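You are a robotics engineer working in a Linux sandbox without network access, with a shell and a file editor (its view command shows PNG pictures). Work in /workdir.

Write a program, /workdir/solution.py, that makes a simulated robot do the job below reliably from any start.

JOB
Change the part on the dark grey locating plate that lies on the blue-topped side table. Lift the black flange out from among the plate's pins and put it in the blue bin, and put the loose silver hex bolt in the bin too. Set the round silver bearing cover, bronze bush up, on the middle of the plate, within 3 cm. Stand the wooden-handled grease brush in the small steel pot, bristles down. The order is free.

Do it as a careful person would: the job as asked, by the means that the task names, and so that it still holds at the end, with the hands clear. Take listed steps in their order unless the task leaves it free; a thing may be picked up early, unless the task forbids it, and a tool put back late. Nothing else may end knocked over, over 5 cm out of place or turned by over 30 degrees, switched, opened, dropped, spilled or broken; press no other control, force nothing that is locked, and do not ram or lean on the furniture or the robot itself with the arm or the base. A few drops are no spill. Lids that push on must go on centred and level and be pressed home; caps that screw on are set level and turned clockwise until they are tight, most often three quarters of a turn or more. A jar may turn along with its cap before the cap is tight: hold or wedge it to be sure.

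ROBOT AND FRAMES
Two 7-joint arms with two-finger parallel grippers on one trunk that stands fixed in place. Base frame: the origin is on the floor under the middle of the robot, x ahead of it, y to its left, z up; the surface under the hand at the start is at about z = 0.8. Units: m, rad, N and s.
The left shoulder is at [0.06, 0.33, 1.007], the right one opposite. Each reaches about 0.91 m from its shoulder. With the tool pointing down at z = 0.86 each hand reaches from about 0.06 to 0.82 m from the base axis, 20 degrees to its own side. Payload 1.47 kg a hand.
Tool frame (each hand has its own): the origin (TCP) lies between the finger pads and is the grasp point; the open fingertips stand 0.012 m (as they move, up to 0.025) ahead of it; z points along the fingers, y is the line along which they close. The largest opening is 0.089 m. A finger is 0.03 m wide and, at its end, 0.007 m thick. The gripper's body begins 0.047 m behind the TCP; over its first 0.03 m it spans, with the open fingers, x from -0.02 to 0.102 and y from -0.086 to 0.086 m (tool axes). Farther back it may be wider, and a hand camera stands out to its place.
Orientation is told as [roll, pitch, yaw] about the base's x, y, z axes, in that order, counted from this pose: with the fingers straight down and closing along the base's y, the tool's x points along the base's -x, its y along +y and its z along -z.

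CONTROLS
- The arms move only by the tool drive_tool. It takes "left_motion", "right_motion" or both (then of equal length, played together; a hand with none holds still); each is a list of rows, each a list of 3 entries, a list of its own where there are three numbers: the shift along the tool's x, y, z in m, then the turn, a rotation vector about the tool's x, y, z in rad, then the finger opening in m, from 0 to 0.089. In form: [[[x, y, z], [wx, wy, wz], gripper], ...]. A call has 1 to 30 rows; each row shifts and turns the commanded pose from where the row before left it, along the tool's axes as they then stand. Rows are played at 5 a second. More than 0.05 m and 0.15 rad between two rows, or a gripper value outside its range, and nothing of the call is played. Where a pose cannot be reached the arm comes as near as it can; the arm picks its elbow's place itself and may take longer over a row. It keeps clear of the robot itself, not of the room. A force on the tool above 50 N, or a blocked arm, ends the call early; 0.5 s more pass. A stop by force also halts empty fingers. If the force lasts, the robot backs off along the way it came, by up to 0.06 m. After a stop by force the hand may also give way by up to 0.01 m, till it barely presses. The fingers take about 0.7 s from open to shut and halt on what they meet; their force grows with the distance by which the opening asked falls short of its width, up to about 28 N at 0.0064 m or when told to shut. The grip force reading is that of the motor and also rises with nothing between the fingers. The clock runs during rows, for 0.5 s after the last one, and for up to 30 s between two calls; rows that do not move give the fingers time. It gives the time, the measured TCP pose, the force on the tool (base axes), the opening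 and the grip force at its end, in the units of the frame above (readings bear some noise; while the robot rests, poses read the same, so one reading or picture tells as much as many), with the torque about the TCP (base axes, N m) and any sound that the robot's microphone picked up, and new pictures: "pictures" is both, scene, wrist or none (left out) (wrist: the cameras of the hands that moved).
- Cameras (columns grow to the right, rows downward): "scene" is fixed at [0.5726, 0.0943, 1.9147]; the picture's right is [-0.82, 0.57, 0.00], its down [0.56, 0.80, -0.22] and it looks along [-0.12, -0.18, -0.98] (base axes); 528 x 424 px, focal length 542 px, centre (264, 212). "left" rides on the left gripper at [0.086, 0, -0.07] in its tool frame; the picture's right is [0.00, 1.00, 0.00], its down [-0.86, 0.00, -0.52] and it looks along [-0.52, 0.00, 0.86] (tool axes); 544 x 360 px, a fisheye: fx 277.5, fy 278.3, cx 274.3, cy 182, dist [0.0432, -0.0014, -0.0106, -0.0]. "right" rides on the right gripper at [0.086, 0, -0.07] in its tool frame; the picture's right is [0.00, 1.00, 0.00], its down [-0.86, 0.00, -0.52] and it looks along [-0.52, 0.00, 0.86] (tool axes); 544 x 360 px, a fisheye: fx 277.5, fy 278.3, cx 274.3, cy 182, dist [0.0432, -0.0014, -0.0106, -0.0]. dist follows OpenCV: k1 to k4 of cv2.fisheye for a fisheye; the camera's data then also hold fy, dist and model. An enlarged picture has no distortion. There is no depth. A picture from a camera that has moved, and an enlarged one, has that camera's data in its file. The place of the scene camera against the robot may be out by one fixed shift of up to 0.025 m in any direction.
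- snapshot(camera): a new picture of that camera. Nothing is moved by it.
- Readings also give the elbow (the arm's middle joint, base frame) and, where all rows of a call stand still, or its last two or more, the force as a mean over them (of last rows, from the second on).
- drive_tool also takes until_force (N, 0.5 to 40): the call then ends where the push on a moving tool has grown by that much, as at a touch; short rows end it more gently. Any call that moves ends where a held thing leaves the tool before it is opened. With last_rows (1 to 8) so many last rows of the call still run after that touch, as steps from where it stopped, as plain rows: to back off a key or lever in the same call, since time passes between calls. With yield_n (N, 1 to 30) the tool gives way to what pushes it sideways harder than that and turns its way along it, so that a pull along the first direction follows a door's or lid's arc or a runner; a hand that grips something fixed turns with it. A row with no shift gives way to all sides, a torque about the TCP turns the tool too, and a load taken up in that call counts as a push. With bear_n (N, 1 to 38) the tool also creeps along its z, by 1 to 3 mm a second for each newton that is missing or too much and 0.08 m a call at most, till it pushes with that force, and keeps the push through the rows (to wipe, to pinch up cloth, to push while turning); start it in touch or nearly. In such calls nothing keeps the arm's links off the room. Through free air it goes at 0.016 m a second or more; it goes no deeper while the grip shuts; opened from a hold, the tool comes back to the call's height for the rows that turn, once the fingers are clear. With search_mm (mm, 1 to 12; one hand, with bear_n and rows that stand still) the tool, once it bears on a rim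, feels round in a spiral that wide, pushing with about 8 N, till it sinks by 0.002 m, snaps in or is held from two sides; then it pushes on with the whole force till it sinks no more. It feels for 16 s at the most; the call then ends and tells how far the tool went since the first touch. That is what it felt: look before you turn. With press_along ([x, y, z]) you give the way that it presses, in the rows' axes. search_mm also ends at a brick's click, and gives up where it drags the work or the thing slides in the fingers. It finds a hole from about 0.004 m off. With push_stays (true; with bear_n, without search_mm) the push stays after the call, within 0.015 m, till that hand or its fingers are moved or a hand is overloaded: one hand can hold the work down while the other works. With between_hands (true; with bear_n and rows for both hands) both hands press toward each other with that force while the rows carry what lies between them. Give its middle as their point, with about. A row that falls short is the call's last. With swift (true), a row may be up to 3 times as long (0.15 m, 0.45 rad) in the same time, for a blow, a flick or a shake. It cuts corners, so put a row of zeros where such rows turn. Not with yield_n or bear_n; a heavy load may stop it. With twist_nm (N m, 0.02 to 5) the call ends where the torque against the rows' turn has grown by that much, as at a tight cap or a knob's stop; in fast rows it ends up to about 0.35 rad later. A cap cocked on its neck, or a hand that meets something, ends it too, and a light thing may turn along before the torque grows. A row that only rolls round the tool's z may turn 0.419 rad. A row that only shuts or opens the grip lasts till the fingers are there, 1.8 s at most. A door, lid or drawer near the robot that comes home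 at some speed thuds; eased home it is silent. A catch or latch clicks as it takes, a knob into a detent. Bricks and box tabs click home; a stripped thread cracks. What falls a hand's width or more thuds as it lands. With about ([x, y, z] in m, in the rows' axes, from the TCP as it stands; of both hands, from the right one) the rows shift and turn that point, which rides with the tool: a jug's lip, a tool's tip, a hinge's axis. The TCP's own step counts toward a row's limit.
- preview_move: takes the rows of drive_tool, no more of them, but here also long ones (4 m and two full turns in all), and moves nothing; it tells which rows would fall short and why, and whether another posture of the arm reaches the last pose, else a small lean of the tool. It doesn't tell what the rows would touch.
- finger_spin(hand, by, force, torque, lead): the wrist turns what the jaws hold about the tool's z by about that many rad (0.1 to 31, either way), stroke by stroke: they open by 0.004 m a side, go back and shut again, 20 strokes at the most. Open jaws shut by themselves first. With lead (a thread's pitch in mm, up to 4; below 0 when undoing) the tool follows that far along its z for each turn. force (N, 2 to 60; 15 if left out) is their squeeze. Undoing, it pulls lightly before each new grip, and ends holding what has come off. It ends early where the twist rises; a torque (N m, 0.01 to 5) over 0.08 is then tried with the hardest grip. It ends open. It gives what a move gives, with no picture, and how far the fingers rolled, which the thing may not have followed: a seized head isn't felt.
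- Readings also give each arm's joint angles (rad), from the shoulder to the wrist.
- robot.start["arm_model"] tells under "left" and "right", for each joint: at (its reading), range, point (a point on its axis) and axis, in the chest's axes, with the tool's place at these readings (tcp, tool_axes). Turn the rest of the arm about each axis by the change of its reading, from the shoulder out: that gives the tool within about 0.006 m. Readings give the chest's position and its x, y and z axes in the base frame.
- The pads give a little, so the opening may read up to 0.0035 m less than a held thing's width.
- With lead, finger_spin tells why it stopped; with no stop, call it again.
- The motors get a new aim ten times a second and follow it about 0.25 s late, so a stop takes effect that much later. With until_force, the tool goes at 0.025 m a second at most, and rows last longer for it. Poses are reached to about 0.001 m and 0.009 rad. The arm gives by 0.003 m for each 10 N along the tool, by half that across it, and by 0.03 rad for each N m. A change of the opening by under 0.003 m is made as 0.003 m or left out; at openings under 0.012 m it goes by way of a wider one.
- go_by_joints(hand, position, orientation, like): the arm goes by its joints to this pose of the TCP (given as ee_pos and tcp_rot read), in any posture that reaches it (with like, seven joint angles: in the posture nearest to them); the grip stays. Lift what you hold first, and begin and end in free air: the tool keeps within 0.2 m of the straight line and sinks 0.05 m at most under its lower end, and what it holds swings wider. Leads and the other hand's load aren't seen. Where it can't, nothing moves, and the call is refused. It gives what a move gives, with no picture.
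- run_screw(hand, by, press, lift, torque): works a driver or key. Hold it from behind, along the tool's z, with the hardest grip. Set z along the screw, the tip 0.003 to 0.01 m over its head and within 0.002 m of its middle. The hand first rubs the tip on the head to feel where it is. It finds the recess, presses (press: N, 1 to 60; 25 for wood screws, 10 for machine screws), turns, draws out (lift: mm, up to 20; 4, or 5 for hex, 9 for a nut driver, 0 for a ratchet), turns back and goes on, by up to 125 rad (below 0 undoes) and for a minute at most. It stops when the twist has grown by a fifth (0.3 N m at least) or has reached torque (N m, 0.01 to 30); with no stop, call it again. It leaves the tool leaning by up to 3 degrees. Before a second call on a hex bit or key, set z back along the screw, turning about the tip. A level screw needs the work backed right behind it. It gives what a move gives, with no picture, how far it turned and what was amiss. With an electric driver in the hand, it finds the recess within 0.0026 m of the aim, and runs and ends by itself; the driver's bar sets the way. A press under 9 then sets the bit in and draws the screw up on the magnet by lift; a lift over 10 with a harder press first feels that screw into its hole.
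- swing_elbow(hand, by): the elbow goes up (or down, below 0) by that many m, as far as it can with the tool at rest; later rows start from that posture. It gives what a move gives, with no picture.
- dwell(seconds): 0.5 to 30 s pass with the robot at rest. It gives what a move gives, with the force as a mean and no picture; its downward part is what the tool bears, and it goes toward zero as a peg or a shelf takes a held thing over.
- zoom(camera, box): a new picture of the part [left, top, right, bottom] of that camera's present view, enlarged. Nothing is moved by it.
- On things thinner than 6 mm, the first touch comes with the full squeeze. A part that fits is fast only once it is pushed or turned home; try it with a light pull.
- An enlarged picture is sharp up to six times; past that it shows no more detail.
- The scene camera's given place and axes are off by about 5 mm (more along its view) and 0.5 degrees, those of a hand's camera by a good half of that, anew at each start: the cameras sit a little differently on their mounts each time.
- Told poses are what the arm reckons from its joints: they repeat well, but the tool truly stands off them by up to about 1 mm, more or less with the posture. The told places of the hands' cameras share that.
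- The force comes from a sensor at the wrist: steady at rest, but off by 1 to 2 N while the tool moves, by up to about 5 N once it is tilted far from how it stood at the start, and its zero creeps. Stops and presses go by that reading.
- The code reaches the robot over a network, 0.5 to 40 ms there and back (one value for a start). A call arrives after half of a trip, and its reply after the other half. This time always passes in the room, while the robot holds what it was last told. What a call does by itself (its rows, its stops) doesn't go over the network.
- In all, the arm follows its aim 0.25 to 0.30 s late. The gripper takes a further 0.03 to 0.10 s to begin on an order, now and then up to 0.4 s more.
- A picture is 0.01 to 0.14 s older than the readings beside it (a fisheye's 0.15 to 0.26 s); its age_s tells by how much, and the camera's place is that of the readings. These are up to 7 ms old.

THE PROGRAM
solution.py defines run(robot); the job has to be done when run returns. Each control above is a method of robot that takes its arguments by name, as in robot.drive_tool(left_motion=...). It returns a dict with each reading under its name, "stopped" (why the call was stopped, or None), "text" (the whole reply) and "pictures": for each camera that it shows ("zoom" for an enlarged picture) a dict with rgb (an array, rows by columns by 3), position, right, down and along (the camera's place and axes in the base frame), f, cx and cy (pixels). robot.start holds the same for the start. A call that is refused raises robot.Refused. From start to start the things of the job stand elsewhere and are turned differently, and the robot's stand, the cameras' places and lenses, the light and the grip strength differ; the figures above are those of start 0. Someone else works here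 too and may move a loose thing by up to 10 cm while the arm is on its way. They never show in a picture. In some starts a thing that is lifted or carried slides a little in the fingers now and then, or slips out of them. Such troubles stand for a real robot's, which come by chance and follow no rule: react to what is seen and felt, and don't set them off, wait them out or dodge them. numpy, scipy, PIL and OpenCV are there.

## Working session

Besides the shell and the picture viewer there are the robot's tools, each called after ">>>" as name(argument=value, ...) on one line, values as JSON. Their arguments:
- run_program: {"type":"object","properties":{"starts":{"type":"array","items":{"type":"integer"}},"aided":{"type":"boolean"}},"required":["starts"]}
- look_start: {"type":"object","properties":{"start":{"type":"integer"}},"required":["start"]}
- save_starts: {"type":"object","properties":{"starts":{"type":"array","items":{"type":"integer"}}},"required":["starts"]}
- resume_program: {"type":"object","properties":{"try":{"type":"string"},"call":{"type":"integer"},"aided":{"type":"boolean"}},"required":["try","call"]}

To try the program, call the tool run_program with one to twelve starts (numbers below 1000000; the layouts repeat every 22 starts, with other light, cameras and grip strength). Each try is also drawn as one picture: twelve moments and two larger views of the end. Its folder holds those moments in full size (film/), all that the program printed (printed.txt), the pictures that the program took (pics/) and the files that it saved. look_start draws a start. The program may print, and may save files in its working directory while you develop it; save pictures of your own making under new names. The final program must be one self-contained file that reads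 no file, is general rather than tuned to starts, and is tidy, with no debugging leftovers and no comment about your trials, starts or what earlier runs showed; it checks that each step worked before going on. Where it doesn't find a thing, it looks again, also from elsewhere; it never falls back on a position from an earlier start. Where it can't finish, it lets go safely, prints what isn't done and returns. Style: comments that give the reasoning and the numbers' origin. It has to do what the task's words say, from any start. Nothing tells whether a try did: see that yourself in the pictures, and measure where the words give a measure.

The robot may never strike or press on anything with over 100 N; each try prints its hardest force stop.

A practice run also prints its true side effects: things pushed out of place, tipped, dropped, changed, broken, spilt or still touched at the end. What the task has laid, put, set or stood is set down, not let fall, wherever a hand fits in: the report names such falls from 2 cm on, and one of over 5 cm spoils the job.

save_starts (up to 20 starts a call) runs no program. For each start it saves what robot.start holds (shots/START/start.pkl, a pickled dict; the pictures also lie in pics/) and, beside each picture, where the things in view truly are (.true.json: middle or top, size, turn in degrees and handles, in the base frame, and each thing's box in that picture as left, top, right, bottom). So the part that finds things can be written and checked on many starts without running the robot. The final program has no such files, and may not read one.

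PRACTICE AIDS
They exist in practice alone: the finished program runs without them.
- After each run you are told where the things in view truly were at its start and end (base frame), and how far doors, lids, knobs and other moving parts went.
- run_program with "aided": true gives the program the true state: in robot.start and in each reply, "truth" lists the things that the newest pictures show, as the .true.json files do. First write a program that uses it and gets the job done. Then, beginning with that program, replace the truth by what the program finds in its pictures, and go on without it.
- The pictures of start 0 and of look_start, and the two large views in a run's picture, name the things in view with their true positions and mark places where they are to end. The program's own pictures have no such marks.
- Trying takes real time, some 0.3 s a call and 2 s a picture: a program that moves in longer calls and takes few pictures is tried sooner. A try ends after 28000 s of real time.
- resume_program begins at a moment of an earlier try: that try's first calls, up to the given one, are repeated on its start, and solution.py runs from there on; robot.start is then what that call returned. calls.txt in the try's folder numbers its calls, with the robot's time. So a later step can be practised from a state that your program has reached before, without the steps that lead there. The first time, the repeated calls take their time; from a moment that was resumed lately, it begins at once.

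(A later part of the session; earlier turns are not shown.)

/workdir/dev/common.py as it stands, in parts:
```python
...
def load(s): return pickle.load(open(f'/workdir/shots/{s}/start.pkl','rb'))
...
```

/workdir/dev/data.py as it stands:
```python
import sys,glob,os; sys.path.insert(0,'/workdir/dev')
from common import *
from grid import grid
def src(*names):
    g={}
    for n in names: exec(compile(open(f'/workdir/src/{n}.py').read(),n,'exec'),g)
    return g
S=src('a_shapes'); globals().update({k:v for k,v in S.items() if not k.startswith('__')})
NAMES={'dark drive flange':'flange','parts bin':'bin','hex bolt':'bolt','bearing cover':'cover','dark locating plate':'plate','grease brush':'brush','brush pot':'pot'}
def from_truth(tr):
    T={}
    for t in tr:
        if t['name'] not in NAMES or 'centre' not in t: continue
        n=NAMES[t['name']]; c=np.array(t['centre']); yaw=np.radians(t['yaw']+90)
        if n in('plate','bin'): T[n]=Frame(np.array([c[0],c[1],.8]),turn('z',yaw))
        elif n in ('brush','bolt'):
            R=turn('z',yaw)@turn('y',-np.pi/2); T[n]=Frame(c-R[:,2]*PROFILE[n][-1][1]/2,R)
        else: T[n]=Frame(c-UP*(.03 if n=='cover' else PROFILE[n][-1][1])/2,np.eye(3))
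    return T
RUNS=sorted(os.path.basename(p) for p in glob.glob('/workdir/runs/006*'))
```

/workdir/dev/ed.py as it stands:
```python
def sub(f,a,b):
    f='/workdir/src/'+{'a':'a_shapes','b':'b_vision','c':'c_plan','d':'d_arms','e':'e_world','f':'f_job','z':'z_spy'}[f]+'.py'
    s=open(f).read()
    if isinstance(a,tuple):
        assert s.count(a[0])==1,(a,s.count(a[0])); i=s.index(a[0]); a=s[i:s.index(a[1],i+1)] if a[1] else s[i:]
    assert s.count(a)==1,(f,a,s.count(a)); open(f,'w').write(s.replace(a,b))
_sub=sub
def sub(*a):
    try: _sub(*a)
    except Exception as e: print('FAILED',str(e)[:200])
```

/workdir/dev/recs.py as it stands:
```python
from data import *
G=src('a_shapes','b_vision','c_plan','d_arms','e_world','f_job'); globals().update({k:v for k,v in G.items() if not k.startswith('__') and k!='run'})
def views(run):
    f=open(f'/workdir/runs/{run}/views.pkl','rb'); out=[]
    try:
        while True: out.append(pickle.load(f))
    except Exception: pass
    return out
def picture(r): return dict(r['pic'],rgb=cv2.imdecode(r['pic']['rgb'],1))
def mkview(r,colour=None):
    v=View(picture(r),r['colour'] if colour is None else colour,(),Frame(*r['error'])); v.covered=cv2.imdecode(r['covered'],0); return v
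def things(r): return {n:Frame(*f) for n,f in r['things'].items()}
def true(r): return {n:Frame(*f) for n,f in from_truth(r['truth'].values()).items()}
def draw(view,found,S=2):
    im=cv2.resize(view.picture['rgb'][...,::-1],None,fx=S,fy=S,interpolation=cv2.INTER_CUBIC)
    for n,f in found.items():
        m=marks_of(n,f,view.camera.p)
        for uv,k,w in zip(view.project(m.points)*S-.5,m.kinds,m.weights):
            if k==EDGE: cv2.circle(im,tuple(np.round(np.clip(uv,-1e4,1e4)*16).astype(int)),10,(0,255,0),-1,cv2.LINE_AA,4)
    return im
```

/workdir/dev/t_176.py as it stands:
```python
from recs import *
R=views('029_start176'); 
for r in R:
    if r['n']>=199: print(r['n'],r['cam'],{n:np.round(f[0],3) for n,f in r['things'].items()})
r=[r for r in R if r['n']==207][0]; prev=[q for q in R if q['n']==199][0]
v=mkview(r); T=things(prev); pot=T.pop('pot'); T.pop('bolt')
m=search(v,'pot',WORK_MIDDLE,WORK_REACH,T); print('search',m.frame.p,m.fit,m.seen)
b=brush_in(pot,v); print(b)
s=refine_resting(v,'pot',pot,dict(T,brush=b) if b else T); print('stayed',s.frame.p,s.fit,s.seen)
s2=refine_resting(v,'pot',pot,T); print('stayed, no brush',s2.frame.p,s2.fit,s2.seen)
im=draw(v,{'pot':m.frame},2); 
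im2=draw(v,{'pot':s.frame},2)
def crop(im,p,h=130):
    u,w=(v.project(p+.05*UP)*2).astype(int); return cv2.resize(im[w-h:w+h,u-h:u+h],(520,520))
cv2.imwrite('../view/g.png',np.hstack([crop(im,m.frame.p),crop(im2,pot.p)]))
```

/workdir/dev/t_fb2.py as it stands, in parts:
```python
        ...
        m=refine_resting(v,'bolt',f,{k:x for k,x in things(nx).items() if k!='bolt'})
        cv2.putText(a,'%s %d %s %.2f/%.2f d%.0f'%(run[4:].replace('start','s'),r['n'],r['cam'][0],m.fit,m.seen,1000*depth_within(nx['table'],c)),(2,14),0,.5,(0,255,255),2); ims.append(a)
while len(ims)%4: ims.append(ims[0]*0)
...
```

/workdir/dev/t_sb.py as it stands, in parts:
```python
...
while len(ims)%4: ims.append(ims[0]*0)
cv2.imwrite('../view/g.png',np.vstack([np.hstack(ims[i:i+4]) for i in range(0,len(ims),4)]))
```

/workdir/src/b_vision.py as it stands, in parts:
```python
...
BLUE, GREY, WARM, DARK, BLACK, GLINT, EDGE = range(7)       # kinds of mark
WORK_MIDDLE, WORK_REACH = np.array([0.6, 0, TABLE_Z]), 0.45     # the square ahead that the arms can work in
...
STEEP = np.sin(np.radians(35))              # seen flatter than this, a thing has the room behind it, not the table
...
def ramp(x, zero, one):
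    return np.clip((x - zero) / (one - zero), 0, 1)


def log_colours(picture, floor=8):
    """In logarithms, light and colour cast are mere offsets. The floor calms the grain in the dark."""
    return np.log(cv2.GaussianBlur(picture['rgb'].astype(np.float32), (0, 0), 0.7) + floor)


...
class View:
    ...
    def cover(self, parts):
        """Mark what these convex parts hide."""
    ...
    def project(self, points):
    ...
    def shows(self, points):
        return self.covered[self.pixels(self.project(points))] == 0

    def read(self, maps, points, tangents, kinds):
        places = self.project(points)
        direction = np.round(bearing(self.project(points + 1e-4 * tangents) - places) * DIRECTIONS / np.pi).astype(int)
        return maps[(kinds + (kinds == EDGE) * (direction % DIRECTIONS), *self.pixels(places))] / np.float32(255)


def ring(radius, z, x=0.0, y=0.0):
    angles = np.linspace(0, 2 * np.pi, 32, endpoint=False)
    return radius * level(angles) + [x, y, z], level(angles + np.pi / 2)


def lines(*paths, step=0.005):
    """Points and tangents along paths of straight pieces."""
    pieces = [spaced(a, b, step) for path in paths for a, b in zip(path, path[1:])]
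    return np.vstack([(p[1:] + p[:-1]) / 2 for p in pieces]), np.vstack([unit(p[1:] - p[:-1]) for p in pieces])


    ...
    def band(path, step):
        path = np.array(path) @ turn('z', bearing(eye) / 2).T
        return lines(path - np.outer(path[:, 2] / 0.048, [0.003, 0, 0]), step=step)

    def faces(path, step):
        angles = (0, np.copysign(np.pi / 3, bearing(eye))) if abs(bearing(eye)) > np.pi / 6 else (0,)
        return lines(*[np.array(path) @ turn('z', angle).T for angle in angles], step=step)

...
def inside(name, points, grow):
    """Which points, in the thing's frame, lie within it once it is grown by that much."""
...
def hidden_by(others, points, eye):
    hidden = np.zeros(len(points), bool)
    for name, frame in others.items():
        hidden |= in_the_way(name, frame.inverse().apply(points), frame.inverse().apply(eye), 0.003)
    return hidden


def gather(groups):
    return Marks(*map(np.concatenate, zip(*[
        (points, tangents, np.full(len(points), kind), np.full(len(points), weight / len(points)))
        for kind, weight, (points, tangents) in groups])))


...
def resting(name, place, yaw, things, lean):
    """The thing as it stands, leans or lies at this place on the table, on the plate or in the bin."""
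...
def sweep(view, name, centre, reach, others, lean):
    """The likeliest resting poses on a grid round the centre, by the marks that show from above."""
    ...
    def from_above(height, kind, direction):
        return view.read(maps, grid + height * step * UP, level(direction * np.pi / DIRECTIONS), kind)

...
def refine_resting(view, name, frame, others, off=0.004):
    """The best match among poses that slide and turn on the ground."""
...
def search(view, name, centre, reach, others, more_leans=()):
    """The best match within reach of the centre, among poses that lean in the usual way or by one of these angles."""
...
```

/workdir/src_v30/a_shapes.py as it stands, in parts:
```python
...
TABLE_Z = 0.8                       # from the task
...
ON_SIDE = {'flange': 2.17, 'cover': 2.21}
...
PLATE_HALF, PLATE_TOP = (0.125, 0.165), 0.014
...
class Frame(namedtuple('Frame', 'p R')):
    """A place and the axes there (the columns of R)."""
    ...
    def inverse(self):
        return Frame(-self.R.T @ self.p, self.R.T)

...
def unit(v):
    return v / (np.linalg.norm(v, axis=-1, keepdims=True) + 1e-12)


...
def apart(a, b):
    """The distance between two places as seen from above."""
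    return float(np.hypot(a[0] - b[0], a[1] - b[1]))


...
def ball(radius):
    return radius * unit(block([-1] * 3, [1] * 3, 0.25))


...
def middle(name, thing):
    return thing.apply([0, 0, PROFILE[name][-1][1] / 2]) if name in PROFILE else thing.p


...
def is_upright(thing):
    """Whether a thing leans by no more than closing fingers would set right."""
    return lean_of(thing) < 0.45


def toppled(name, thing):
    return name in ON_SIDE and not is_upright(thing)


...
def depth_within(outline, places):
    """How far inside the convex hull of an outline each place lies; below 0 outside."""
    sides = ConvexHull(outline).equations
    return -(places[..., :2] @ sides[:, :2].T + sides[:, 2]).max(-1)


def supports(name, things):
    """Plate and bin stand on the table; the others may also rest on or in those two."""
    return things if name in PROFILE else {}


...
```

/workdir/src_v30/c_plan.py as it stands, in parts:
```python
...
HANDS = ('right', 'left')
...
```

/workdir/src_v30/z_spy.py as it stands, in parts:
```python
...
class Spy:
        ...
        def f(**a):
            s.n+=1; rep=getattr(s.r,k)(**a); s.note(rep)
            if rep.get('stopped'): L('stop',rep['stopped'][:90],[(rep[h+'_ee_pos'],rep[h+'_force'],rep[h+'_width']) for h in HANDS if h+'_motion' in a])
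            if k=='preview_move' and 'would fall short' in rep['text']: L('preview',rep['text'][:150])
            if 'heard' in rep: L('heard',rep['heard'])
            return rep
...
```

```bash
cd /workdir/dev && cat > t_gl.py <<'E'
# old vs new bolt model: true fit, found?, best false fit on the table
from recs import *
import glob,os,time
O={}
for n in ('a_shapes','b_vision'): exec(open(f'/workdir/src_v30/{n}.py').read(),O)
def mk(g,r):
    v=g['View'](picture(r),r['colour'],(),Frame(*r['error'])); v.covered=cv2.imdecode(r['covered'],0); return v
rows=[]
for d in sorted(sum([glob.glob(f'/workdir/runs/{p}*') for p in sys.argv[2:]],[])):
    run=os.path.basename(d); last=None; k=0
    for r in views(run):
        if 'bolt' not in r['truth'] or r['load'] or r['truth']['bolt']['tilt']<45 or r['n']<15: continue
        c=np.array(r['truth']['bolt']['centre']); T=true(r); T.pop('bolt',0); plate=abs(c[2]-.821)<.002
        if r['cam']=='scene':
            if last is not None and apart(last,c)<.003: continue
            last=c
        elif apart(r['readings'][r['cam']+'_ee_pos'],c)>.06 and not plate: continue
        v=mk(G,r)
        if not v.shows(c) or unit(v.camera.p-c)[2]<STEEP or hidden_by(T,c[None],v.camera.p)[0]: continue
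        if plate:
            k+=1
            if k>6: continue
        row=[run,r['n'],r['cam'][0],plate]
        for g,v in ((O,mk(O,r)),(G,v)):
            m=g['search'](v,'bolt',*((WORK_MIDDLE,WORK_REACH) if r['cam']=='scene' else (c,.14)),T)
            row+=[m.fit,apart(middle('bolt',m.frame),c)]
            v.cover([c+ball(.035)]); f=g['search'](v,'bolt',*((WORK_MIDDLE,WORK_REACH) if r['cam']=='scene' else (c,.2)),T); row+=[f.fit*(f.seen>.3)]
        rows.append(row)
pickle.dump(rows,open(sys.argv[1],'wb'))
E
cat > t_gl2.py <<'E'
import pickle,numpy as np
rows=pickle.load(open('../view/r1.pkl','rb'))+pickle.load(open('../view/r2.pkl','rb'))
for lab,sel in (('table scene',lambda r:not r[3] and r[2]=='s'),('table wrist',lambda r:not r[3] and r[2]!='s'),('plate',lambda r:r[3])):
    A=np.array([r[4:] for r in rows if sel(r)]); print(lab,len(A))
    for n,B in (('old',A[:,:3]),('new',A[:,3:])):
        print('  ',n,'fit',np.percentile(B[:,0],[0,5,25,50]).round(2),'err mm',(1000*np.percentile(B[:,1],[50,90,100])).round(1),'miss',(B[:,1]>.007).sum(),'false',np.percentile(B[:,2],[50,90,100]).round(2),(B[:,2]>.45).sum())
for r in rows:
    if r[8]>.007 or r[7]<.55 or r[9]>.47: print(r[:4],np.round(r[4:],3))
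E
(python t_gl.py ../view/r1.pkl 021 031_start1 031_start2 031_start3 & python t_gl.py ../view/r2.pkl 029 031_start4 031_start6 031_start7; wait); python t_gl2.py
```

```text
table scene 64
   old fit [0.61 0.66 0.75 0.79] err mm [2.5 4.  6.6] miss 0 false [0.55 0.6  0.64] 64
   new fit [0.66 0.69 0.74 0.77] err mm [  2.6  46.7 463.7] miss 7 false [0.67 0.71 0.75] 64
table wrist 121
   old fit [0.54 0.7  0.8  0.82] err mm [1.2 2.  7. ] miss 0 false [0.48 0.57 0.63] 92
   new fit [0.52 0.68 0.78 0.81] err mm [1.1 1.9 6.9] miss 0 false [0.57 0.65 0.69] 107
plate 21
   old fit [0.3  0.37 0.41 0.47] err mm [ 88.2 500.  516.3] miss 20 false [0.46 0.56 0.61] 12
   new fit [0.48 0.64 0.66 0.71] err mm [2.6 3.7 4.1] miss 0 false [0.5  0.68 0.7 ] 12
['021_start144', 18, 's', np.False_] [0.806 0.003 0.588 0.791 0.003 0.672]
['021_start144', 114, 'l', np.False_] [0.816 0.001 0.476 0.814 0.001 0.612]
['021_start144', 116, 'l', np.False_] [0.834 0.001 0.475 0.827 0.001 0.605]
['021_start144', 118, 'l', np.False_] [0.869 0.002 0.518 0.857 0.002 0.551]
['021_start144', 146, 's', np.False_] [0.869 0.005 0.551 0.864 0.005 0.677]
['021_start145', 18, 's', np.False_] [0.801 0.001 0.602 0.778 0.002 0.69 ]
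['021_start145', 85, 'l', np.False_] [0.853 0.002 0.45  0.842 0.001 0.589]
['021_start145', 87, 'l', np.False_] [0.857 0.001 0.501 0.842 0.001 0.582]
['021_start145', 117, 's', np.False_] [0.804 0.004 0.605 0.799 0.004 0.693]
['021_start146', 18, 's', np.False_] [0.777 0.001 0.528 0.753 0.001 0.683]
['021_start146', 59, 'l', np.False_] [0.838 0.001 0.497 0.828 0.    0.633]
['021_start146', 61, 'l', np.False_] [0.863 0.001 0.472 0.853 0.001 0.596]
['021_start146', 63, 'l', np.False_] [0.854 0.001 0.511 0.851 0.001 0.63 ]
['021_start146', 91, 's', np.False_] [0.724 0.    0.536 0.723 0.    0.673]
['021_start147', 18, 's', np.False_] [0.765 0.004 0.511 0.778 0.005 0.609]
['021_start147', 72, 'l', np.False_] [0.811 0.001 0.355 0.793 0.001 0.59 ]
['021_start147', 74, 'l', np.False_] [0.779 0.001 0.463 0.766 0.001 0.589]
['021_start147', 76, 'l', np.False_] [0.821 0.001 0.49  0.805 0.001 0.532]
['021_start147', 104, 's', np.False_] [0.833 0.004 0.51  0.817 0.004 0.613]
['021_start148', 18, 's', np.False_] [0.661 0.007 0.584 0.675 0.224 0.675]
['021_start148', 83, 'r', np.False_] [0.785 0.    0.57  0.769 0.001 0.677]
['021_start148', 85, 'r', np.False_] [0.761 0.001 0.563 0.751 0.001 0.688]
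['021_start148', 116, 's', np.False_] [0.775 0.001 0.591 0.766 0.001 0.675]
['021_start149', 18, 's', np.False_] [0.767 0.001 0.622 0.76  0.001 0.689]
['021_start149', 92, 'l', np.False_] [0.815 0.001 0.551 0.803 0.001 0.628]
['021_start149', 94, 'l', np.False_] [0.831 0.    0.41  0.822 0.    0.476]
['021_start149', 124, 's', np.False_] [0.788 0.002 0.634 0.789 0.001 0.686]
['021_start150', 18, 's', np.False_] [0.797 0.    0.54  0.798 0.001 0.669]
['021_start150', 83, 'l', np.False_] [0.822 0.001 0.502 0.816 0.001 0.668]
['021_start150', 87, 'l', np.False_] [0.837 0.001 0.544 0.824 0.001 0.474]
['021_start150', 115, 's', np.False_] [0.781 0.001 0.539 0.756 0.001 0.656]
['021_start151', 18, 's', np.False_] [0.787 0.003 0.576 0.77  0.003 0.641]
['021_start151', 107, 'r', np.False_] [0.865 0.001 0.63  0.856 0.001 0.638]
['021_start151', 109, 'r', np.False_] [0.838 0.001 0.606 0.826 0.001 0.637]
['021_start151', 111, 'r', np.False_] [0.845 0.002 0.551 0.831 0.002 0.652]
['021_start151', 140, 's', np.False_] [0.798 0.002 0.573 0.789 0.002 0.667]
['021_start152', 18, 's', np.False_] [0.816 0.001 0.586 0.781 0.002 0.664]
['021_start152', 86, 'l', np.False_] [0.744 0.001 0.458 0.719 0.001 0.525]
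['021_start152', 113, 's', np.False_] [0.837 0.003 0.582 0.827 0.003 0.71 ]
['021_start152', 116, 'l', np.False_] [0.874 0.002 0.541 0.865 0.002 0.558]
['021_start152', 120, 'l', np.False_] [0.815 0.001 0.459 0.795 0.001 0.486]
['021_start152', 148, 's', np.False_] [0.762 0.001 0.579 0.746 0.001 0.745]
['021_start153', 18, 's', np.False_] [0.77  0.003 0.583 0.749 0.003 0.686]
['021_start153', 83, 'l', np.False_] [0.823 0.002 0.532 0.809 0.002 0.634]
['021_start153', 85, 'l', np.False_] [0.817 0.001 0.505 0.806 0.001 0.643]
['021_start153', 115, 's', np.False_] [0.761 0.004 0.585 0.753 0.003 0.652]
['021_start154', 18, 's', np.False_] [0.747 0.003 0.501 0.735 0.003 0.689]
['021_start154', 80, 'l', np.False_] [0.825 0.001 0.464 0.819 0.001 0.59 ]
['021_start154', 82, 'l', np.False_] [0.754 0.001 0.456 0.746 0.001 0.561]
['021_start154', 84, 'l', np.False_] [0.703 0.001 0.477 0.676 0.    0.568]
['021_start154', 93, 's', np.False_] [0.785 0.002 0.497 0.749 0.002 0.71 ]
['021_start154', 96, 'l', np.False_] [0.867 0.002 0.46  0.839 0.001 0.566]
['021_start154', 98, 'l', np.False_] [0.823 0.001 0.467 0.813 0.001 0.574]
['021_start154', 100, 'l', np.False_] [0.715 0.005 0.459 0.676 0.005 0.565]
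['021_start154', 128, 's', np.False_] [0.706 0.003 0.494 0.715 0.201 0.715]
['021_start159', 18, 's', np.False_] [0.824 0.001 0.462 0.815 0.001 0.651]
['021_start159', 56, 'l', np.False_] [0.837 0.001 0.484 0.836 0.001 0.673]
['021_start159', 58, 'l', np.False_] [0.813 0.001 0.493 0.805 0.001 0.638]
['021_start159', 88, 's', np.False_] [0.792 0.002 0.468 0.775 0.002 0.652]
['031_start1', 18, 's', np.False_] [0.798 0.002 0.553 0.787 0.002 0.65 ]
['031_start1', 21, 'r', np.False_] [0.843 0.002 0.573 0.834 0.002 0.646]
['031_start1', 23, 'r', np.False_] [0.839 0.001 0.419 0.832 0.001 0.481]
['031_start1', 25, 'r', np.False_] [0.859 0.002 0.533 0.855 0.002 0.486]
['031_start1', 45, 's', np.False_] [0.615 0.001 0.551 0.754 0.001 0.653]
['031_start1', 48, 'r', np.False_] [0.691 0.001 0.469 0.785 0.001 0.587]
['031_start1', 51, 'r', np.False_] [0.715 0.002 0.496 0.806 0.002 0.588]
['031_start1', 53, 'r', np.False_] [0.667 0.002 0.567 0.667 0.001 0.65 ]
['031_start1', 65, 's', np.True_] [0.551 0.5   0.551 0.81  0.001 0.697]
['031_start1', 99, 'l', np.True_] [0.535 0.042 0.614 0.714 0.001 0.648]
['031_start1', 103, 'r', np.True_] [0.467 0.111 0.467 0.697 0.003 0.511]
['031_start1', 105, 'r', np.True_] [0.487 0.088 0.487 0.812 0.003 0.616]
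['031_start2', 18, 's', np.False_] [0.795 0.003 0.553 0.782 0.003 0.692]
['031_start2', 21, 'r', np.False_] [0.847 0.001 0.424 0.844 0.001 0.506]
['031_start2', 23, 'r', np.False_] [0.795 0.001 0.439 0.791 0.001 0.539]
['031_start2', 57, 's', np.True_] [0.563 0.364 0.563 0.758 0.003 0.696]
['031_start2', 63, 'l', np.True_] [0.297 0.088 0.357 0.481 0.003 0.348]
['031_start2', 67, 'r', np.True_] [0.411 0.024 0.467 0.668 0.004 0.529]
['031_start2', 69, 'r', np.True_] [0.428 0.018 0.424 0.788 0.004 0.474]
['031_start3', 18, 's', np.False_] [0.643 0.005 0.49  0.681 0.243 0.681]
['031_start3', 21, 'r', np.False_] [0.823 0.001 0.574 0.819 0.001 0.584]
['031_start3', 23, 'r', np.False_] [0.798 0.001 0.4   0.787 0.001 0.474]
['031_start3', 25, 'r', np.False_] [0.831 0.001 0.385 0.811 0.001 0.535]
['031_start3', 53, 's', np.True_] [0.48  0.51  0.48  0.784 0.003 0.675]
['029_start110', 18, 's', np.False_] [0.674 0.001 0.636 0.718 0.065 0.718]
['029_start110', 83, 'l', np.False_] [0.765 0.001 0.484 0.745 0.001 0.492]
['029_start110', 107, 's', np.False_] [0.825 0.001 0.634 0.817 0.001 0.721]
['029_start110', 110, 'r', np.False_] [0.85  0.001 0.489 0.839 0.001 0.571]
['029_start110', 112, 'r', np.False_] [0.819 0.    0.445 0.807 0.001 0.506]
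['029_start110', 127, 's', np.False_] [0.794 0.004 0.637 0.785 0.004 0.721]
['029_start121', 18, 's', np.False_] [0.837 0.003 0.485 0.81  0.003 0.668]
['029_start121', 98, 'l', np.False_] [0.852 0.001 0.489 0.842 0.001 0.661]
['029_start121', 100, 'l', np.False_] [0.849 0.    0.406 0.84  0.    0.571]
['029_start121', 130, 's', np.False_] [0.696 0.003 0.494 0.69  0.003 0.662]
['029_start128', 18, 's', np.False_] [0.749 0.001 0.6   0.738 0.001 0.687]
['029_start128', 83, 'l', np.False_] [0.849 0.002 0.572 0.842 0.002 0.576]
['029_start128', 85, 'l', np.False_] [0.844 0.002 0.424 0.842 0.002 0.514]
['029_start128', 87, 'l', np.False_] [0.866 0.002 0.479 0.858 0.002 0.595]
['029_start128', 115, 's', np.False_] [0.729 0.001 0.597 0.728 0.001 0.702]
['029_start129', 18, 's', np.False_] [0.754 0.003 0.481 0.717 0.003 0.69 ]
['029_start129', 100, 'r', np.False_] [0.865 0.001 0.571 0.855 0.001 0.637]
['029_start129', 102, 'r', np.False_] [0.849 0.001 0.513 0.84  0.001 0.588]
['029_start129', 104, 'r', np.False_] [0.838 0.002 0.551 0.818 0.002 0.532]
['029_start129', 114, 's', np.False_] [0.786 0.004 0.495 0.773 0.004 0.694]
['029_start129', 117, 'l', np.False_] [0.82  0.001 0.472 0.806 0.001 0.67 ]
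['029_start129', 119, 'l', np.False_] [0.809 0.001 0.427 0.793 0.001 0.607]
['029_start129', 149, 's', np.False_] [0.624 0.003 0.505 0.695 0.464 0.695]
['029_start131', 18, 's', np.False_] [0.777 0.003 0.505 0.758 0.002 0.66 ]
['029_start131', 100, 'l', np.False_] [0.795 0.002 0.54  0.783 0.002 0.533]
['029_start131', 102, 'l', np.False_] [0.806 0.001 0.454 0.794 0.001 0.591]
['029_start131', 104, 'l', np.False_] [0.833 0.002 0.468 0.816 0.002 0.571]
['029_start131', 117, 's', np.False_] [0.809 0.004 0.516 0.799 0.004 0.662]
['029_start131', 122, 'l', np.False_] [0.731 0.001 0.462 0.712 0.001 0.595]
['029_start131', 152, 's', np.False_] [0.8   0.005 0.507 0.786 0.005 0.662]
['029_start151', 18, 's', np.False_] [0.786 0.002 0.582 0.764 0.002 0.661]
['029_start151', 84, 'r', np.False_] [0.861 0.    0.622 0.852 0.    0.612]
['029_start151', 86, 'r', np.False_] [0.837 0.001 0.529 0.822 0.001 0.642]
['029_start151', 88, 'r', np.False_] [0.825 0.001 0.55  0.808 0.001 0.644]
['029_start151', 117, 's', np.False_] [0.805 0.002 0.568 0.782 0.002 0.647]
['029_start154', 18, 's', np.False_] [0.755 0.002 0.503 0.735 0.002 0.704]
['029_start154', 79, 'l', np.False_] [0.81  0.001 0.471 0.806 0.001 0.574]
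['029_start154', 81, 'l', np.False_] [0.762 0.001 0.466 0.754 0.001 0.527]
['029_start154', 83, 'l', np.False_] [0.689 0.001 0.486 0.66  0.001 0.572]
['029_start154', 111, 's', np.False_] [0.693 0.002 0.489 0.709 0.222 0.709]
['029_start157', 18, 's', np.False_] [0.804 0.003 0.585 0.788 0.003 0.671]
['029_start157', 103, 'l', np.False_] [0.835 0.001 0.543 0.824 0.001 0.628]
['029_start157', 135, 's', np.False_] [0.789 0.004 0.584 0.796 0.004 0.671]
['029_start159', 18, 's', np.False_] [0.829 0.002 0.486 0.818 0.003 0.649]
['029_start159', 56, 'l', np.False_] [0.833 0.    0.482 0.83  0.    0.677]
['029_start159', 58, 'l', np.False_] [0.823 0.    0.48  0.813 0.001 0.661]
['029_start159', 88, 's', np.False_] [0.815 0.005 0.487 0.775 0.005 0.648]
['029_start176', 18, 's', np.False_] [0.766 0.003 0.55  0.743 0.003 0.67 ]
['029_start176', 56, 'l', np.False_] [0.771 0.    0.494 0.765 0.    0.511]
['029_start176', 58, 'l', np.False_] [0.673 0.    0.5   0.659 0.    0.495]
['029_start176', 60, 'l', np.False_] [0.751 0.    0.595 0.748 0.    0.566]
['029_start176', 80, 's', np.False_] [0.849 0.003 0.553 0.823 0.003 0.71 ]
['029_start176', 83, 'r', np.False_] [0.821 0.003 0.524 0.81  0.003 0.578]
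['029_start176', 85, 'r', np.False_] [0.798 0.001 0.437 0.784 0.001 0.475]
['029_start176', 87, 'r', np.False_] [0.807 0.001 0.576 0.781 0.001 0.486]
['029_start176', 97, 's', np.False_] [0.887 0.003 0.555 0.866 0.003 0.672]
['029_start176', 100, 'r', np.False_] [0.793 0.002 0.527 0.78  0.002 0.528]
['029_start176', 102, 'r', np.False_] [0.77  0.002 0.543 0.762 0.002 0.56 ]
['029_start176', 114, 's', np.False_] [0.859 0.002 0.562 0.852 0.003 0.674]
['029_start176', 117, 'r', np.False_] [0.826 0.002 0.511 0.816 0.002 0.579]
['029_start176', 119, 'r', np.False_] [0.809 0.001 0.441 0.797 0.001 0.491]
['029_start176', 121, 'r', np.False_] [0.809 0.002 0.44  0.781 0.002 0.482]
['029_start176', 149, 's', np.False_] [0.66  0.003 0.562 0.664 0.35  0.664]
['029_start176', 209, 'l', np.False_] [0.539 0.001 0.483 0.517 0.002 0.662]
['029_start42', 18, 's', np.False_] [0.789 0.002 0.569 0.77  0.002 0.691]
['029_start42', 98, 'l', np.False_] [0.793 0.001 0.442 0.762 0.001 0.554]
['029_start42', 118, 's', np.False_] [0.829 0.003 0.57  0.802 0.003 0.682]
['029_start42', 121, 'l', np.False_] [0.87  0.001 0.394 0.848 0.001 0.495]
['029_start42', 125, 'l', np.False_] [0.699 0.007 0.381 0.662 0.007 0.481]
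['029_start70', 18, 's', np.False_] [0.689 0.001 0.494 0.698 0.001 0.695]
['029_start70', 89, 'l', np.False_] [0.825 0.001 0.568 0.812 0.001 0.615]
['029_start70', 91, 'l', np.False_] [0.838 0.001 0.432 0.831 0.001 0.537]
['029_start70', 93, 'l', np.False_] [0.865 0.001 0.574 0.852 0.001 0.631]
['029_start70', 103, 's', np.False_] [0.721 0.001 0.492 0.71  0.001 0.698]
['029_start70', 106, 'l', np.False_] [0.829 0.001 0.526 0.819 0.001 0.557]
['029_start70', 108, 'l', np.False_] [0.827 0.001 0.515 0.822 0.001 0.646]
['029_start70', 110, 'l', np.False_] [0.857 0.002 0.502 0.825 0.002 0.556]
['029_start70', 138, 's', np.False_] [0.754 0.002 0.498 0.75  0.002 0.686]
['031_start4', 18, 's', np.False_] [0.831 0.001 0.545 0.817 0.001 0.666]
['031_start4', 21, 'r', np.False_] [0.87  0.001 0.361 0.859 0.001 0.551]
['031_start4', 23, 'r', np.False_] [0.874 0.001 0.429 0.867 0.001 0.482]
['031_start4', 25, 'r', np.False_] [0.876 0.002 0.551 0.871 0.002 0.667]
['031_start4', 57, 's', np.True_] [0.543 0.369 0.543 0.745 0.001 0.67 ]
['031_start4', 63, 'l', np.True_] [0.488 0.004 0.324 0.644 0.003 0.497]
['031_start6', 18, 's', np.False_] [0.808 0.    0.578 0.792 0.001 0.673]
['031_start6', 21, 'r', np.False_] [0.88  0.001 0.391 0.862 0.001 0.546]
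['031_start6', 23, 'r', np.False_] [0.87  0.001 0.471 0.858 0.001 0.584]
['031_start6', 25, 'r', np.False_] [0.883 0.001 0.507 0.878 0.001 0.62 ]
['031_start6', 57, 's', np.True_] [0.542 0.516 0.542 0.777 0.004 0.635]
['031_start7', 18, 's', np.False_] [0.82  0.002 0.612 0.811 0.002 0.64 ]
['031_start7', 21, 'r', np.False_] [0.841 0.002 0.396 0.828 0.002 0.642]
['031_start7', 23, 'r', np.False_] [0.82  0.002 0.451 0.816 0.002 0.68 ]
['031_start7', 25, 'r', np.False_] [0.84  0.002 0.591 0.838 0.002 0.561]
['031_start7', 53, 's', np.True_] [0.557 0.496 0.557 0.777 0.003 0.643]
```

```bash
cd /workdir/dev && python - <<'E'
from ed import sub
sub('b',"""                (GLINT, 2, ring(0.003, 0.048)), (GLINT, 2, ring(0.0068, 0.008)),
                (GLINT, -2, ring(0.009, 0.048)), (GLINT, -3, ring(0.013, 0.008))]""","""                (GREY, 2, ring(0.003, 0.048)), (GREY, 2, ring(0.0068, 0.008)),
                (GREY, -2, ring(0.009, 0.048)), (GREY, -3, ring(0.013, 0.008))]""")
E
sed -i 's/^for r in rows:/for r in sorted(rows,key=lambda r:r[7]-r[9])[:12]:/' t_gl2.py
(python t_gl.py ../view/r1.pkl 021 031_start1 031_start2 031_start3 & python t_gl.py ../view/r2.pkl 029 031_start4 031_start6 031_start7; wait); python t_gl2.py
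```

```text
table scene 64
   old fit [0.61 0.66 0.75 0.79] err mm [2.5 4.  6.6] miss 0 false [0.55 0.6  0.64] 64
   new fit [0.66 0.69 0.74 0.77] err mm [  2.6  46.7 463.7] miss 7 false [0.67 0.71 0.75] 64
table wrist 121
   old fit [0.54 0.7  0.8  0.82] err mm [1.2 2.  7. ] miss 0 false [0.48 0.57 0.63] 92
   new fit [0.52 0.68 0.78 0.81] err mm [1.1 1.9 6.9] miss 0 false [0.57 0.65 0.69] 107
plate 21
   old fit [0.3  0.37 0.41 0.47] err mm [ 88.2 500.  516.3] miss 20 false [0.46 0.56 0.61] 12
   new fit [0.48 0.64 0.66 0.71] err mm [2.6 3.7 4.1] miss 0 false [0.5  0.68 0.7 ] 12
['029_start176', 209, 'l', np.False_] [0.539 0.001 0.483 0.517 0.002 0.662]
['021_start148', 18, 's', np.False_] [0.661 0.007 0.584 0.675 0.224 0.675]
['021_start154', 128, 's', np.False_] [0.706 0.003 0.494 0.715 0.201 0.715]
['031_start3', 18, 's', np.False_] [0.643 0.005 0.49  0.681 0.243 0.681]
['029_start110', 18, 's', np.False_] [0.674 0.001 0.636 0.718 0.065 0.718]
['029_start129', 149, 's', np.False_] [0.624 0.003 0.505 0.695 0.464 0.695]
['029_start154', 111, 's', np.False_] [0.693 0.002 0.489 0.709 0.222 0.709]
['029_start176', 149, 's', np.False_] [0.66  0.003 0.562 0.664 0.35  0.664]
['021_start152', 148, 's', np.False_] [0.762 0.001 0.579 0.746 0.001 0.745]
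['029_start70', 18, 's', np.False_] [0.689 0.001 0.494 0.698 0.001 0.695]
['029_start70', 103, 's', np.False_] [0.721 0.001 0.492 0.71  0.001 0.698]
['031_start1', 53, 'r', np.False_] [0.667 0.002 0.567 0.667 0.001 0.65 ]
```

```bash
cd /workdir/dev && cat > t_gl3.py <<'E'
from recs import *
rows=pickle.load(open('../view/r1.pkl','rb'))+pickle.load(open('../view/r2.pkl','rb')); ims=[]
for row in sorted(rows,key=lambda r:r[7]-r[9])[:8]:
    r=[q for q in views(row[0]) if q['n']==row[1]][0]; v=mkview(r); c=np.array(r['truth']['bolt']['centre']); T=true(r); T.pop('bolt')
    v.cover([c+ball(.035)]); m=search(v,'bolt',*((WORK_MIDDLE,WORK_REACH) if r['cam']=='scene' else (c,.2)),T)
    im=draw(v,{'bolt':m.frame},2); u,w=(v.project(middle('bolt',m.frame))*2).astype(int); h=100
    a=cv2.resize(np.pad(im,((300,300),(300,300),(0,0)))[w+300-h:w+300+h,u+300-h:u+300+h],(260,260)); cv2.putText(a,'%.2f/%.2f'%m[1:],(2,14),0,.5,(0,255,255),2); ims.append(a)
cv2.imwrite('../view/g.png',np.vstack([np.hstack(ims[i:i+4]) for i in range(0,len(ims),4)]))
E
python t_gl3.py
```

```text
(no output)
```

View /workdir/view/g.png

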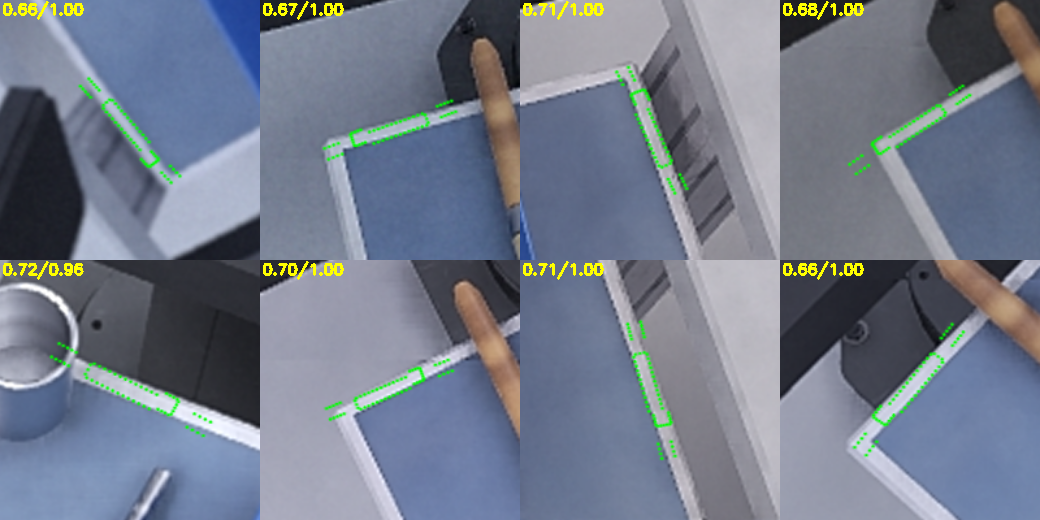

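```bash
cd /workdir && cp src_v30/b_vision.py src/ && cd dev && python - <<'E'
from ed import sub
sub('b',"BLUE, GREY, WARM, DARK, BLACK, EDGE = range(6)      # kinds of mark","BLUE, GREY, WARM, DARK, BLACK, BRIGHT, EDGE = range(7)      # kinds of mark")
sub('b',"""        colours = [ramp(blueness, 0.1, 0.25), ramp(blueness, -0.06, -0.15) - warm, warm, dark, black]
""","""        # Where bare steel mirrors the room it is about 0.5 brighter than the plate round it.
        around = log_colours({'rgb': cv2.medianBlur(picture['rgb'], 61)}) - table
        bright = ramp((logs - around)[..., 1], 0.1, 0.3)
        colours = [ramp(blueness, 0.1, 0.25), ramp(blueness, -0.06, -0.15) - warm, warm, dark, black, bright]
""")
sub('b',("def lying_bolt_marks(eye):","    def band"),'''def bolt_colour(places):
    """The kind of mark that tells the bolt from the ground at these places: the plate is grey too."""
    return np.where(places[..., 2] > TABLE_Z + PLATE_TOP - 0.001, BRIGHT, GREY)


def standing_bolt_marks(colour):
    """On its head, the bolt mirrors the room in the two faces that look up, and else the ground."""
    return [(EDGE, 2, ring(0.005, 0.048)), (EDGE, 2, ring(0.0084, 0.008)), (EDGE, 1, ring(0.005, 0.008)),
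            (colour, 2, ring(0.003, 0.048)), (colour, 2, ring(0.0068, 0.008)),
            (colour, -2, ring(0.009, 0.048)), (colour, -3, ring(0.013, 0.008))]


def lying_bolt_marks(colour, eye):
    """The bolt lies with its x up and its tip 3 mm down. It stands out only where it mirrors the room: on the
    head's top, on the next face if seen from aside, and on the shank in a band half way round toward the eye."""
''')
sub('b',("""    return [(EDGE, 2, faces(head, 0.002))""","def side_marks"),'''    # Unlike the table's pale edging, it does not run on past its ends.
    beyond = lines([(0.005, 0, -0.02), (0.005, 0, -0.008)], [(0.002, 0, 0.056), (0.002, 0, 0.068)], step=0.002)
    return [(EDGE, 2, faces(head, 0.002)), (EDGE, 3, band(shank, 0.003)),
            (colour, 1.5, faces([(0.008, -0.004, 0.004), (0.008, 0.004, 0.004)], 0.001)),
            (colour, 3, band([(0.005, 0, 0.01), (0.005, 0, 0.047)], 0.002)),
            (colour, -3, band(around, 0.003)), (colour, -1.5, lines(behind, step=0.003)), (colour, -1.5, beyond)]


''')
sub('b',("    if name == 'bolt':                      # on its head","    if name == 'pot':"),"")
sub('b',("    from_side = toppled(name, thing)","    # A mark beside the thing"),'''    lying_bolt = name == 'bolt' and not is_upright(thing)
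    if name == 'bolt':
        colour = bolt_colour(thing.p)
        marks = gather(lying_bolt_marks(colour, eye) if lying_bolt else standing_bolt_marks(colour))
    else:
        from_side = toppled(name, thing) or (name in ON_SIDE and eye[2] < 0)
        marks = gather((side_marks if from_side else mark_groups)(name, eye))
''')
sub('b',"""    def from_above(height, kind, direction):
""","""    def from_above(height, kind, direction):
        kind = bolt_colour(grid) if name == 'bolt' and kind == GREY else kind
""")
E
(python t_gl.py ../view/r1.pkl 021 031_start1 031_start2 031_start3 & python t_gl.py ../view/r2.pkl 029 031_start4 031_start6 031_start7; wait); python t_gl2.py; python t_gl3.py
```

```text
table scene 64
   old fit [0.61 0.66 0.75 0.79] err mm [2.5 4.  6.6] miss 0 false [0.55 0.6  0.64] 64
   new fit [0.54 0.66 0.75 0.79] err mm [2.3 3.9 5. ] miss 0 false [0.56 0.6  0.65] 63
table wrist 121
   old fit [0.54 0.7  0.8  0.82] err mm [1.2 2.  7. ] miss 0 false [0.48 0.57 0.63] 92
   new fit [0.54 0.69 0.79 0.82] err mm [1.1 2.  6.8] miss 0 false [0.48 0.58 0.74] 92
plate 21
   old fit [0.3  0.37 0.41 0.47] err mm [ 88.2 500.  516.3] miss 20 false [0.46 0.56 0.61] 12
   new fit [0.44 0.64 0.71 0.77] err mm [2.5 3.7 4. ] miss 0 false [0.52 0.61 0.69] 20
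['031_start2', 63, 'l', np.True_] [0.297 0.088 0.357 0.436 0.003 0.469]
['029_start129', 149, 's', np.False_] [0.624 0.003 0.505 0.544 0.002 0.564]
['031_start1', 45, 's', np.False_] [0.615 0.001 0.551 0.601 0.001 0.551]
['031_start3', 18, 's', np.False_] [0.643 0.005 0.49  0.643 0.005 0.579]
['029_start176', 209, 'l', np.False_] [0.539 0.001 0.483 0.539 0.001 0.471]
['021_start149', 92, 'l', np.False_] [0.815 0.001 0.551 0.815 0.001 0.745]
['031_start1', 51, 'r', np.False_] [0.715 0.002 0.496 0.641 0.003 0.568]
['021_start148', 18, 's', np.False_] [0.661 0.007 0.584 0.667 0.002 0.575]
['029_start154', 111, 's', np.False_] [0.693 0.002 0.489 0.693 0.002 0.595]
['031_start7', 53, 's', np.True_] [0.557 0.496 0.557 0.799 0.003 0.692]
['029_start121', 130, 's', np.False_] [0.696 0.003 0.494 0.696 0.003 0.584]
['029_start70', 18, 's', np.False_] [0.689 0.001 0.494 0.696 0.    0.58 ]
```

View /workdir/view/g.png

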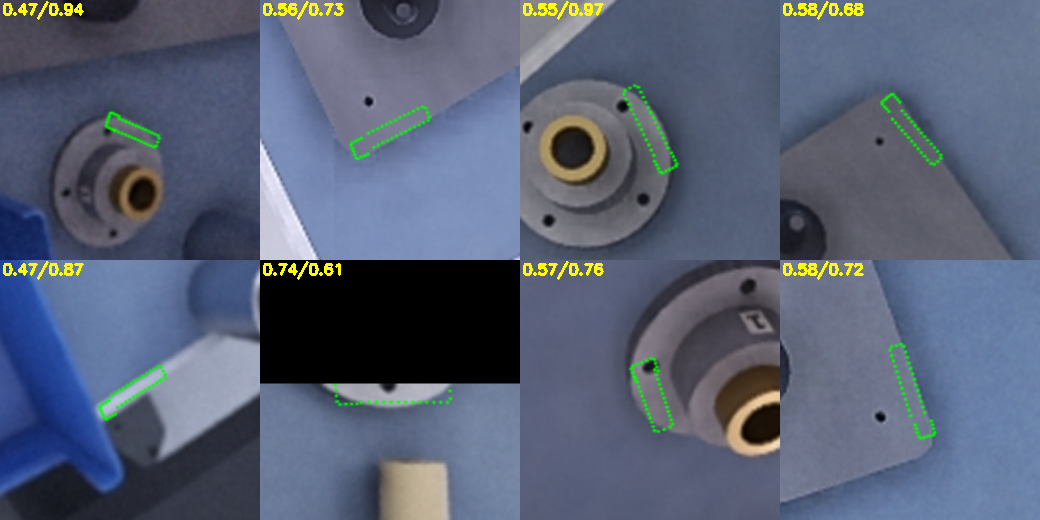

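```bash
cd /workdir/dev && python - <<'E'
from ed import sub
sub('b',("        for (place, yaw), end in product(sweep(","    if not matches:"),'''        matches += [refine_resting(view, name, resting(name, place, yaw + end, supports(name, others), lean), others)
                    for place, yaw in sweep(view, name, centre, reach, others, lean)[:8]
                    for end in ((0, np.pi) if two_ended else (0,))]
    # The flange's hub looks much like the pot, and the cover's rim like the bolt, but no thing lies within another.
    for other, thing in supports(name, others).items():
        if other != 'bin':
            matches = [match for match in matches
                       if not inside(other, middle(name, thing.inverse() @ match.frame), 0.002)]
''')
E
(python t_gl.py ../view/r1.pkl 021 031_start1 031_start2 031_start3 & python t_gl.py ../view/r2.pkl 029 031_start4 031_start6 031_start7; wait); python t_gl2.py; python t_gl3.py; python t_176.py | grep search
```

```text
table scene 64
   old fit [0.61 0.66 0.75 0.79] err mm [2.5 4.  6.6] miss 0 false [0.55 0.6  0.64] 64
   new fit [0.54 0.66 0.75 0.79] err mm [2.3 3.9 5. ] miss 0 false [0.49 0.54 0.69] 56
table wrist 121
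   old fit [0.54 0.7  0.8  0.82] err mm [1.2 2.  7. ] miss 0 false [0.48 0.57 0.63] 92
   new fit [0.54 0.69 0.79 0.82] err mm [1.1 2.  6.8] miss 0 false [0.46 0.54 0.63] 69
plate 21
   old fit [0.3  0.37 0.41 0.47] err mm [ 88.2 500.  516.3] miss 20 false [0.46 0.56 0.61] 12
   new fit [0.44 0.64 0.71 0.77] err mm [2.5 3.7 4. ] miss 0 false [0.37 0.51 0.66] 5
['029_start176', 209, 'l', np.False_] [0.539 0.001 0.483 0.539 0.001 0.471]
['029_start129', 149, 's', np.False_] [0.624 0.003 0.505 0.544 0.002 0.465]
['031_start1', 45, 's', np.False_] [0.615 0.001 0.551 0.601 0.001 0.521]
['029_start110', 18, 's', np.False_] [0.674 0.001 0.636 0.674 0.002 0.558]
['029_start131', 122, 'l', np.False_] [0.731 0.001 0.462 0.731 0.001 0.614]
['029_start176', 60, 'l', np.False_] [0.751 0.    0.595 0.75  0.    0.629]
['031_start1', 53, 'r', np.False_] [0.667 0.002 0.567 0.641 0.002 0.52 ]
['031_start4', 57, 's', np.True_] [0.543 0.369 0.543 0.804 0.001 0.658]
['031_start4', 18, 's', np.False_] [0.831 0.001 0.545 0.831 0.001 0.686]
['021_start149', 18, 's', np.False_] [0.767 0.001 0.622 0.766 0.001 0.599]
['029_start128', 115, 's', np.False_] [0.729 0.001 0.597 0.71  0.001 0.542]
['029_start176', 149, 's', np.False_] [0.66  0.003 0.562 0.663 0.003 0.492]
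search [ 0.29214122 -0.08631824  0.8       ] 0.4922942673976884 0.93749999928125
```

View /workdir/view/g.png

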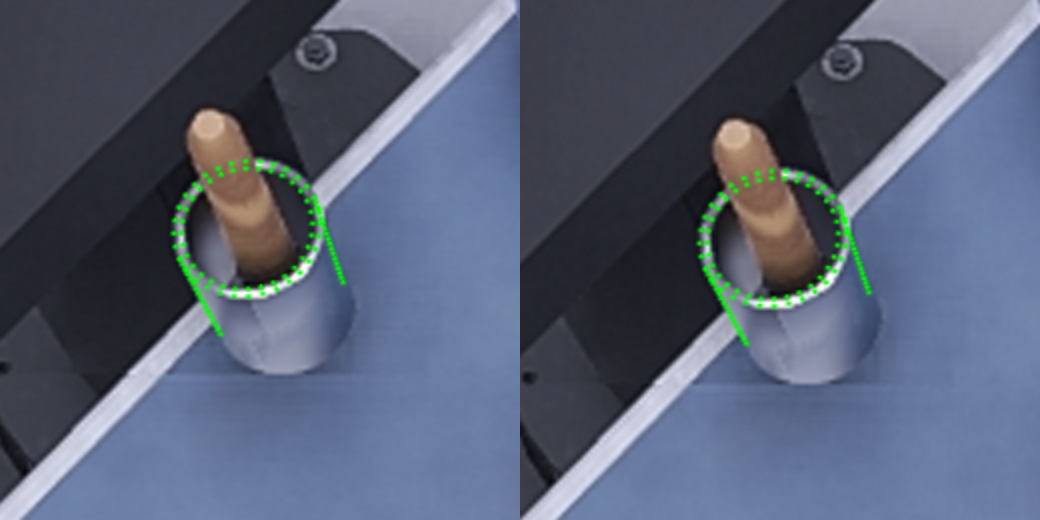

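```bash
cd /workdir/dev && cat > t_gl4.py <<'E'
# false bolts with the true one blanked: scene surveys and wrist looks from above
from recs import *
import glob,os
rows=[]
for d in sorted(sum([glob.glob(f'/workdir/runs/{p}*') for p in sys.argv[2:]],[])):
    run=os.path.basename(d); R=views(run); k={}
    for r,nx in zip(R,R[1:]):
        if 'bolt' not in r['truth'] or r['load'] or r['n']<11 or nx['table'] is None: continue
        s=r['cam']=='scene'
        if s and not all(abs(r['readings'][h+'_ee_pos'][1])>.6 for h in HANDS): continue
        if not s and r['readings'][r['cam']+'_ee_pos'][2]<1.1: continue
        k[s]=k.get(s,0)+1
        if k[s]>5: continue
        c=np.array(r['truth']['bolt']['centre']); T=true(r) if r['n']<15 else things(nx); T.pop('bolt',0); v=mkview(r); v.cover([c+ball(.035)])
        m=search(v,'bolt',*((WORK_MIDDLE,WORK_REACH) if s else (v.camera.p,.3)),T)
        if not m.frame or m.fit<.45 or r['n']<15: continue
        im=draw(v,{'bolt':m.frame},2); u,w=(v.project(middle('bolt',m.frame))*2).astype(int); h=100
        a=cv2.resize(np.pad(im,((300,300),(300,300),(0,0)))[w+300-h:w+300+h,u+300-h:u+300+h],(200,200))
        rows.append((run,r['n'],r['cam'][0],m.fit,m.seen,depth_within(nx['table'],middle('bolt',m.frame)),a))
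pickle.dump(rows,open(sys.argv[1],'wb'))
E
cat > t_gl5.py <<'E'
import pickle,numpy as np,cv2
rows=pickle.load(open('../view/r3.pkl','rb'))+pickle.load(open('../view/r4.pkl','rb')); print(len(rows))
rows=sorted([r for r in rows if r[5]>0 and r[4]>.3],key=lambda r:-r[3]*r[4]**.5); print(len(rows),np.round([r[3]*r[4]**.5 for r in rows],2)); ims=[]; seen={}
for r in rows:
    seen[r[0]]=seen.get(r[0],0)+1
    if seen[r[0]]>2: continue
    a=r[6].copy(); cv2.putText(a,'%s %d%s'%(r[0][:4]+r[0][9:],r[1],r[2]),(2,14),0,.5,(0,255,255),2); cv2.putText(a,'%.2f/%.2f d%.0f'%(r[3],r[4],r[5]*1000),(2,194),0,.5,(0,255,255),2); ims.append(a)
ims=ims[:18]
while len(ims)%6: ims.append(ims[0]*0)
cv2.imwrite('../view/g.png',np.vstack([np.hstack(ims[i:i+6]) for i in range(0,len(ims),6)]))
E
(python t_gl4.py ../view/r3.pkl 021 031_start1 031_start2 031_start3 & python t_gl4.py ../view/r4.pkl 029 031_start4 031_start6 031_start7; wait); python t_gl5.py
```

```text
138
47 [0.57 0.57 0.57 0.57 0.55 0.55 0.54 0.54 0.53 0.53 0.53 0.53 0.53 0.52
 0.52 0.52 0.52 0.52 0.52 0.51 0.51 0.51 0.51 0.51 0.51 0.5  0.49 0.48
 0.48 0.48 0.48 0.48 0.48 0.48 0.47 0.47 0.47 0.47 0.47 0.46 0.46 0.46
 0.45 0.45 0.45 0.45 0.44]
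```

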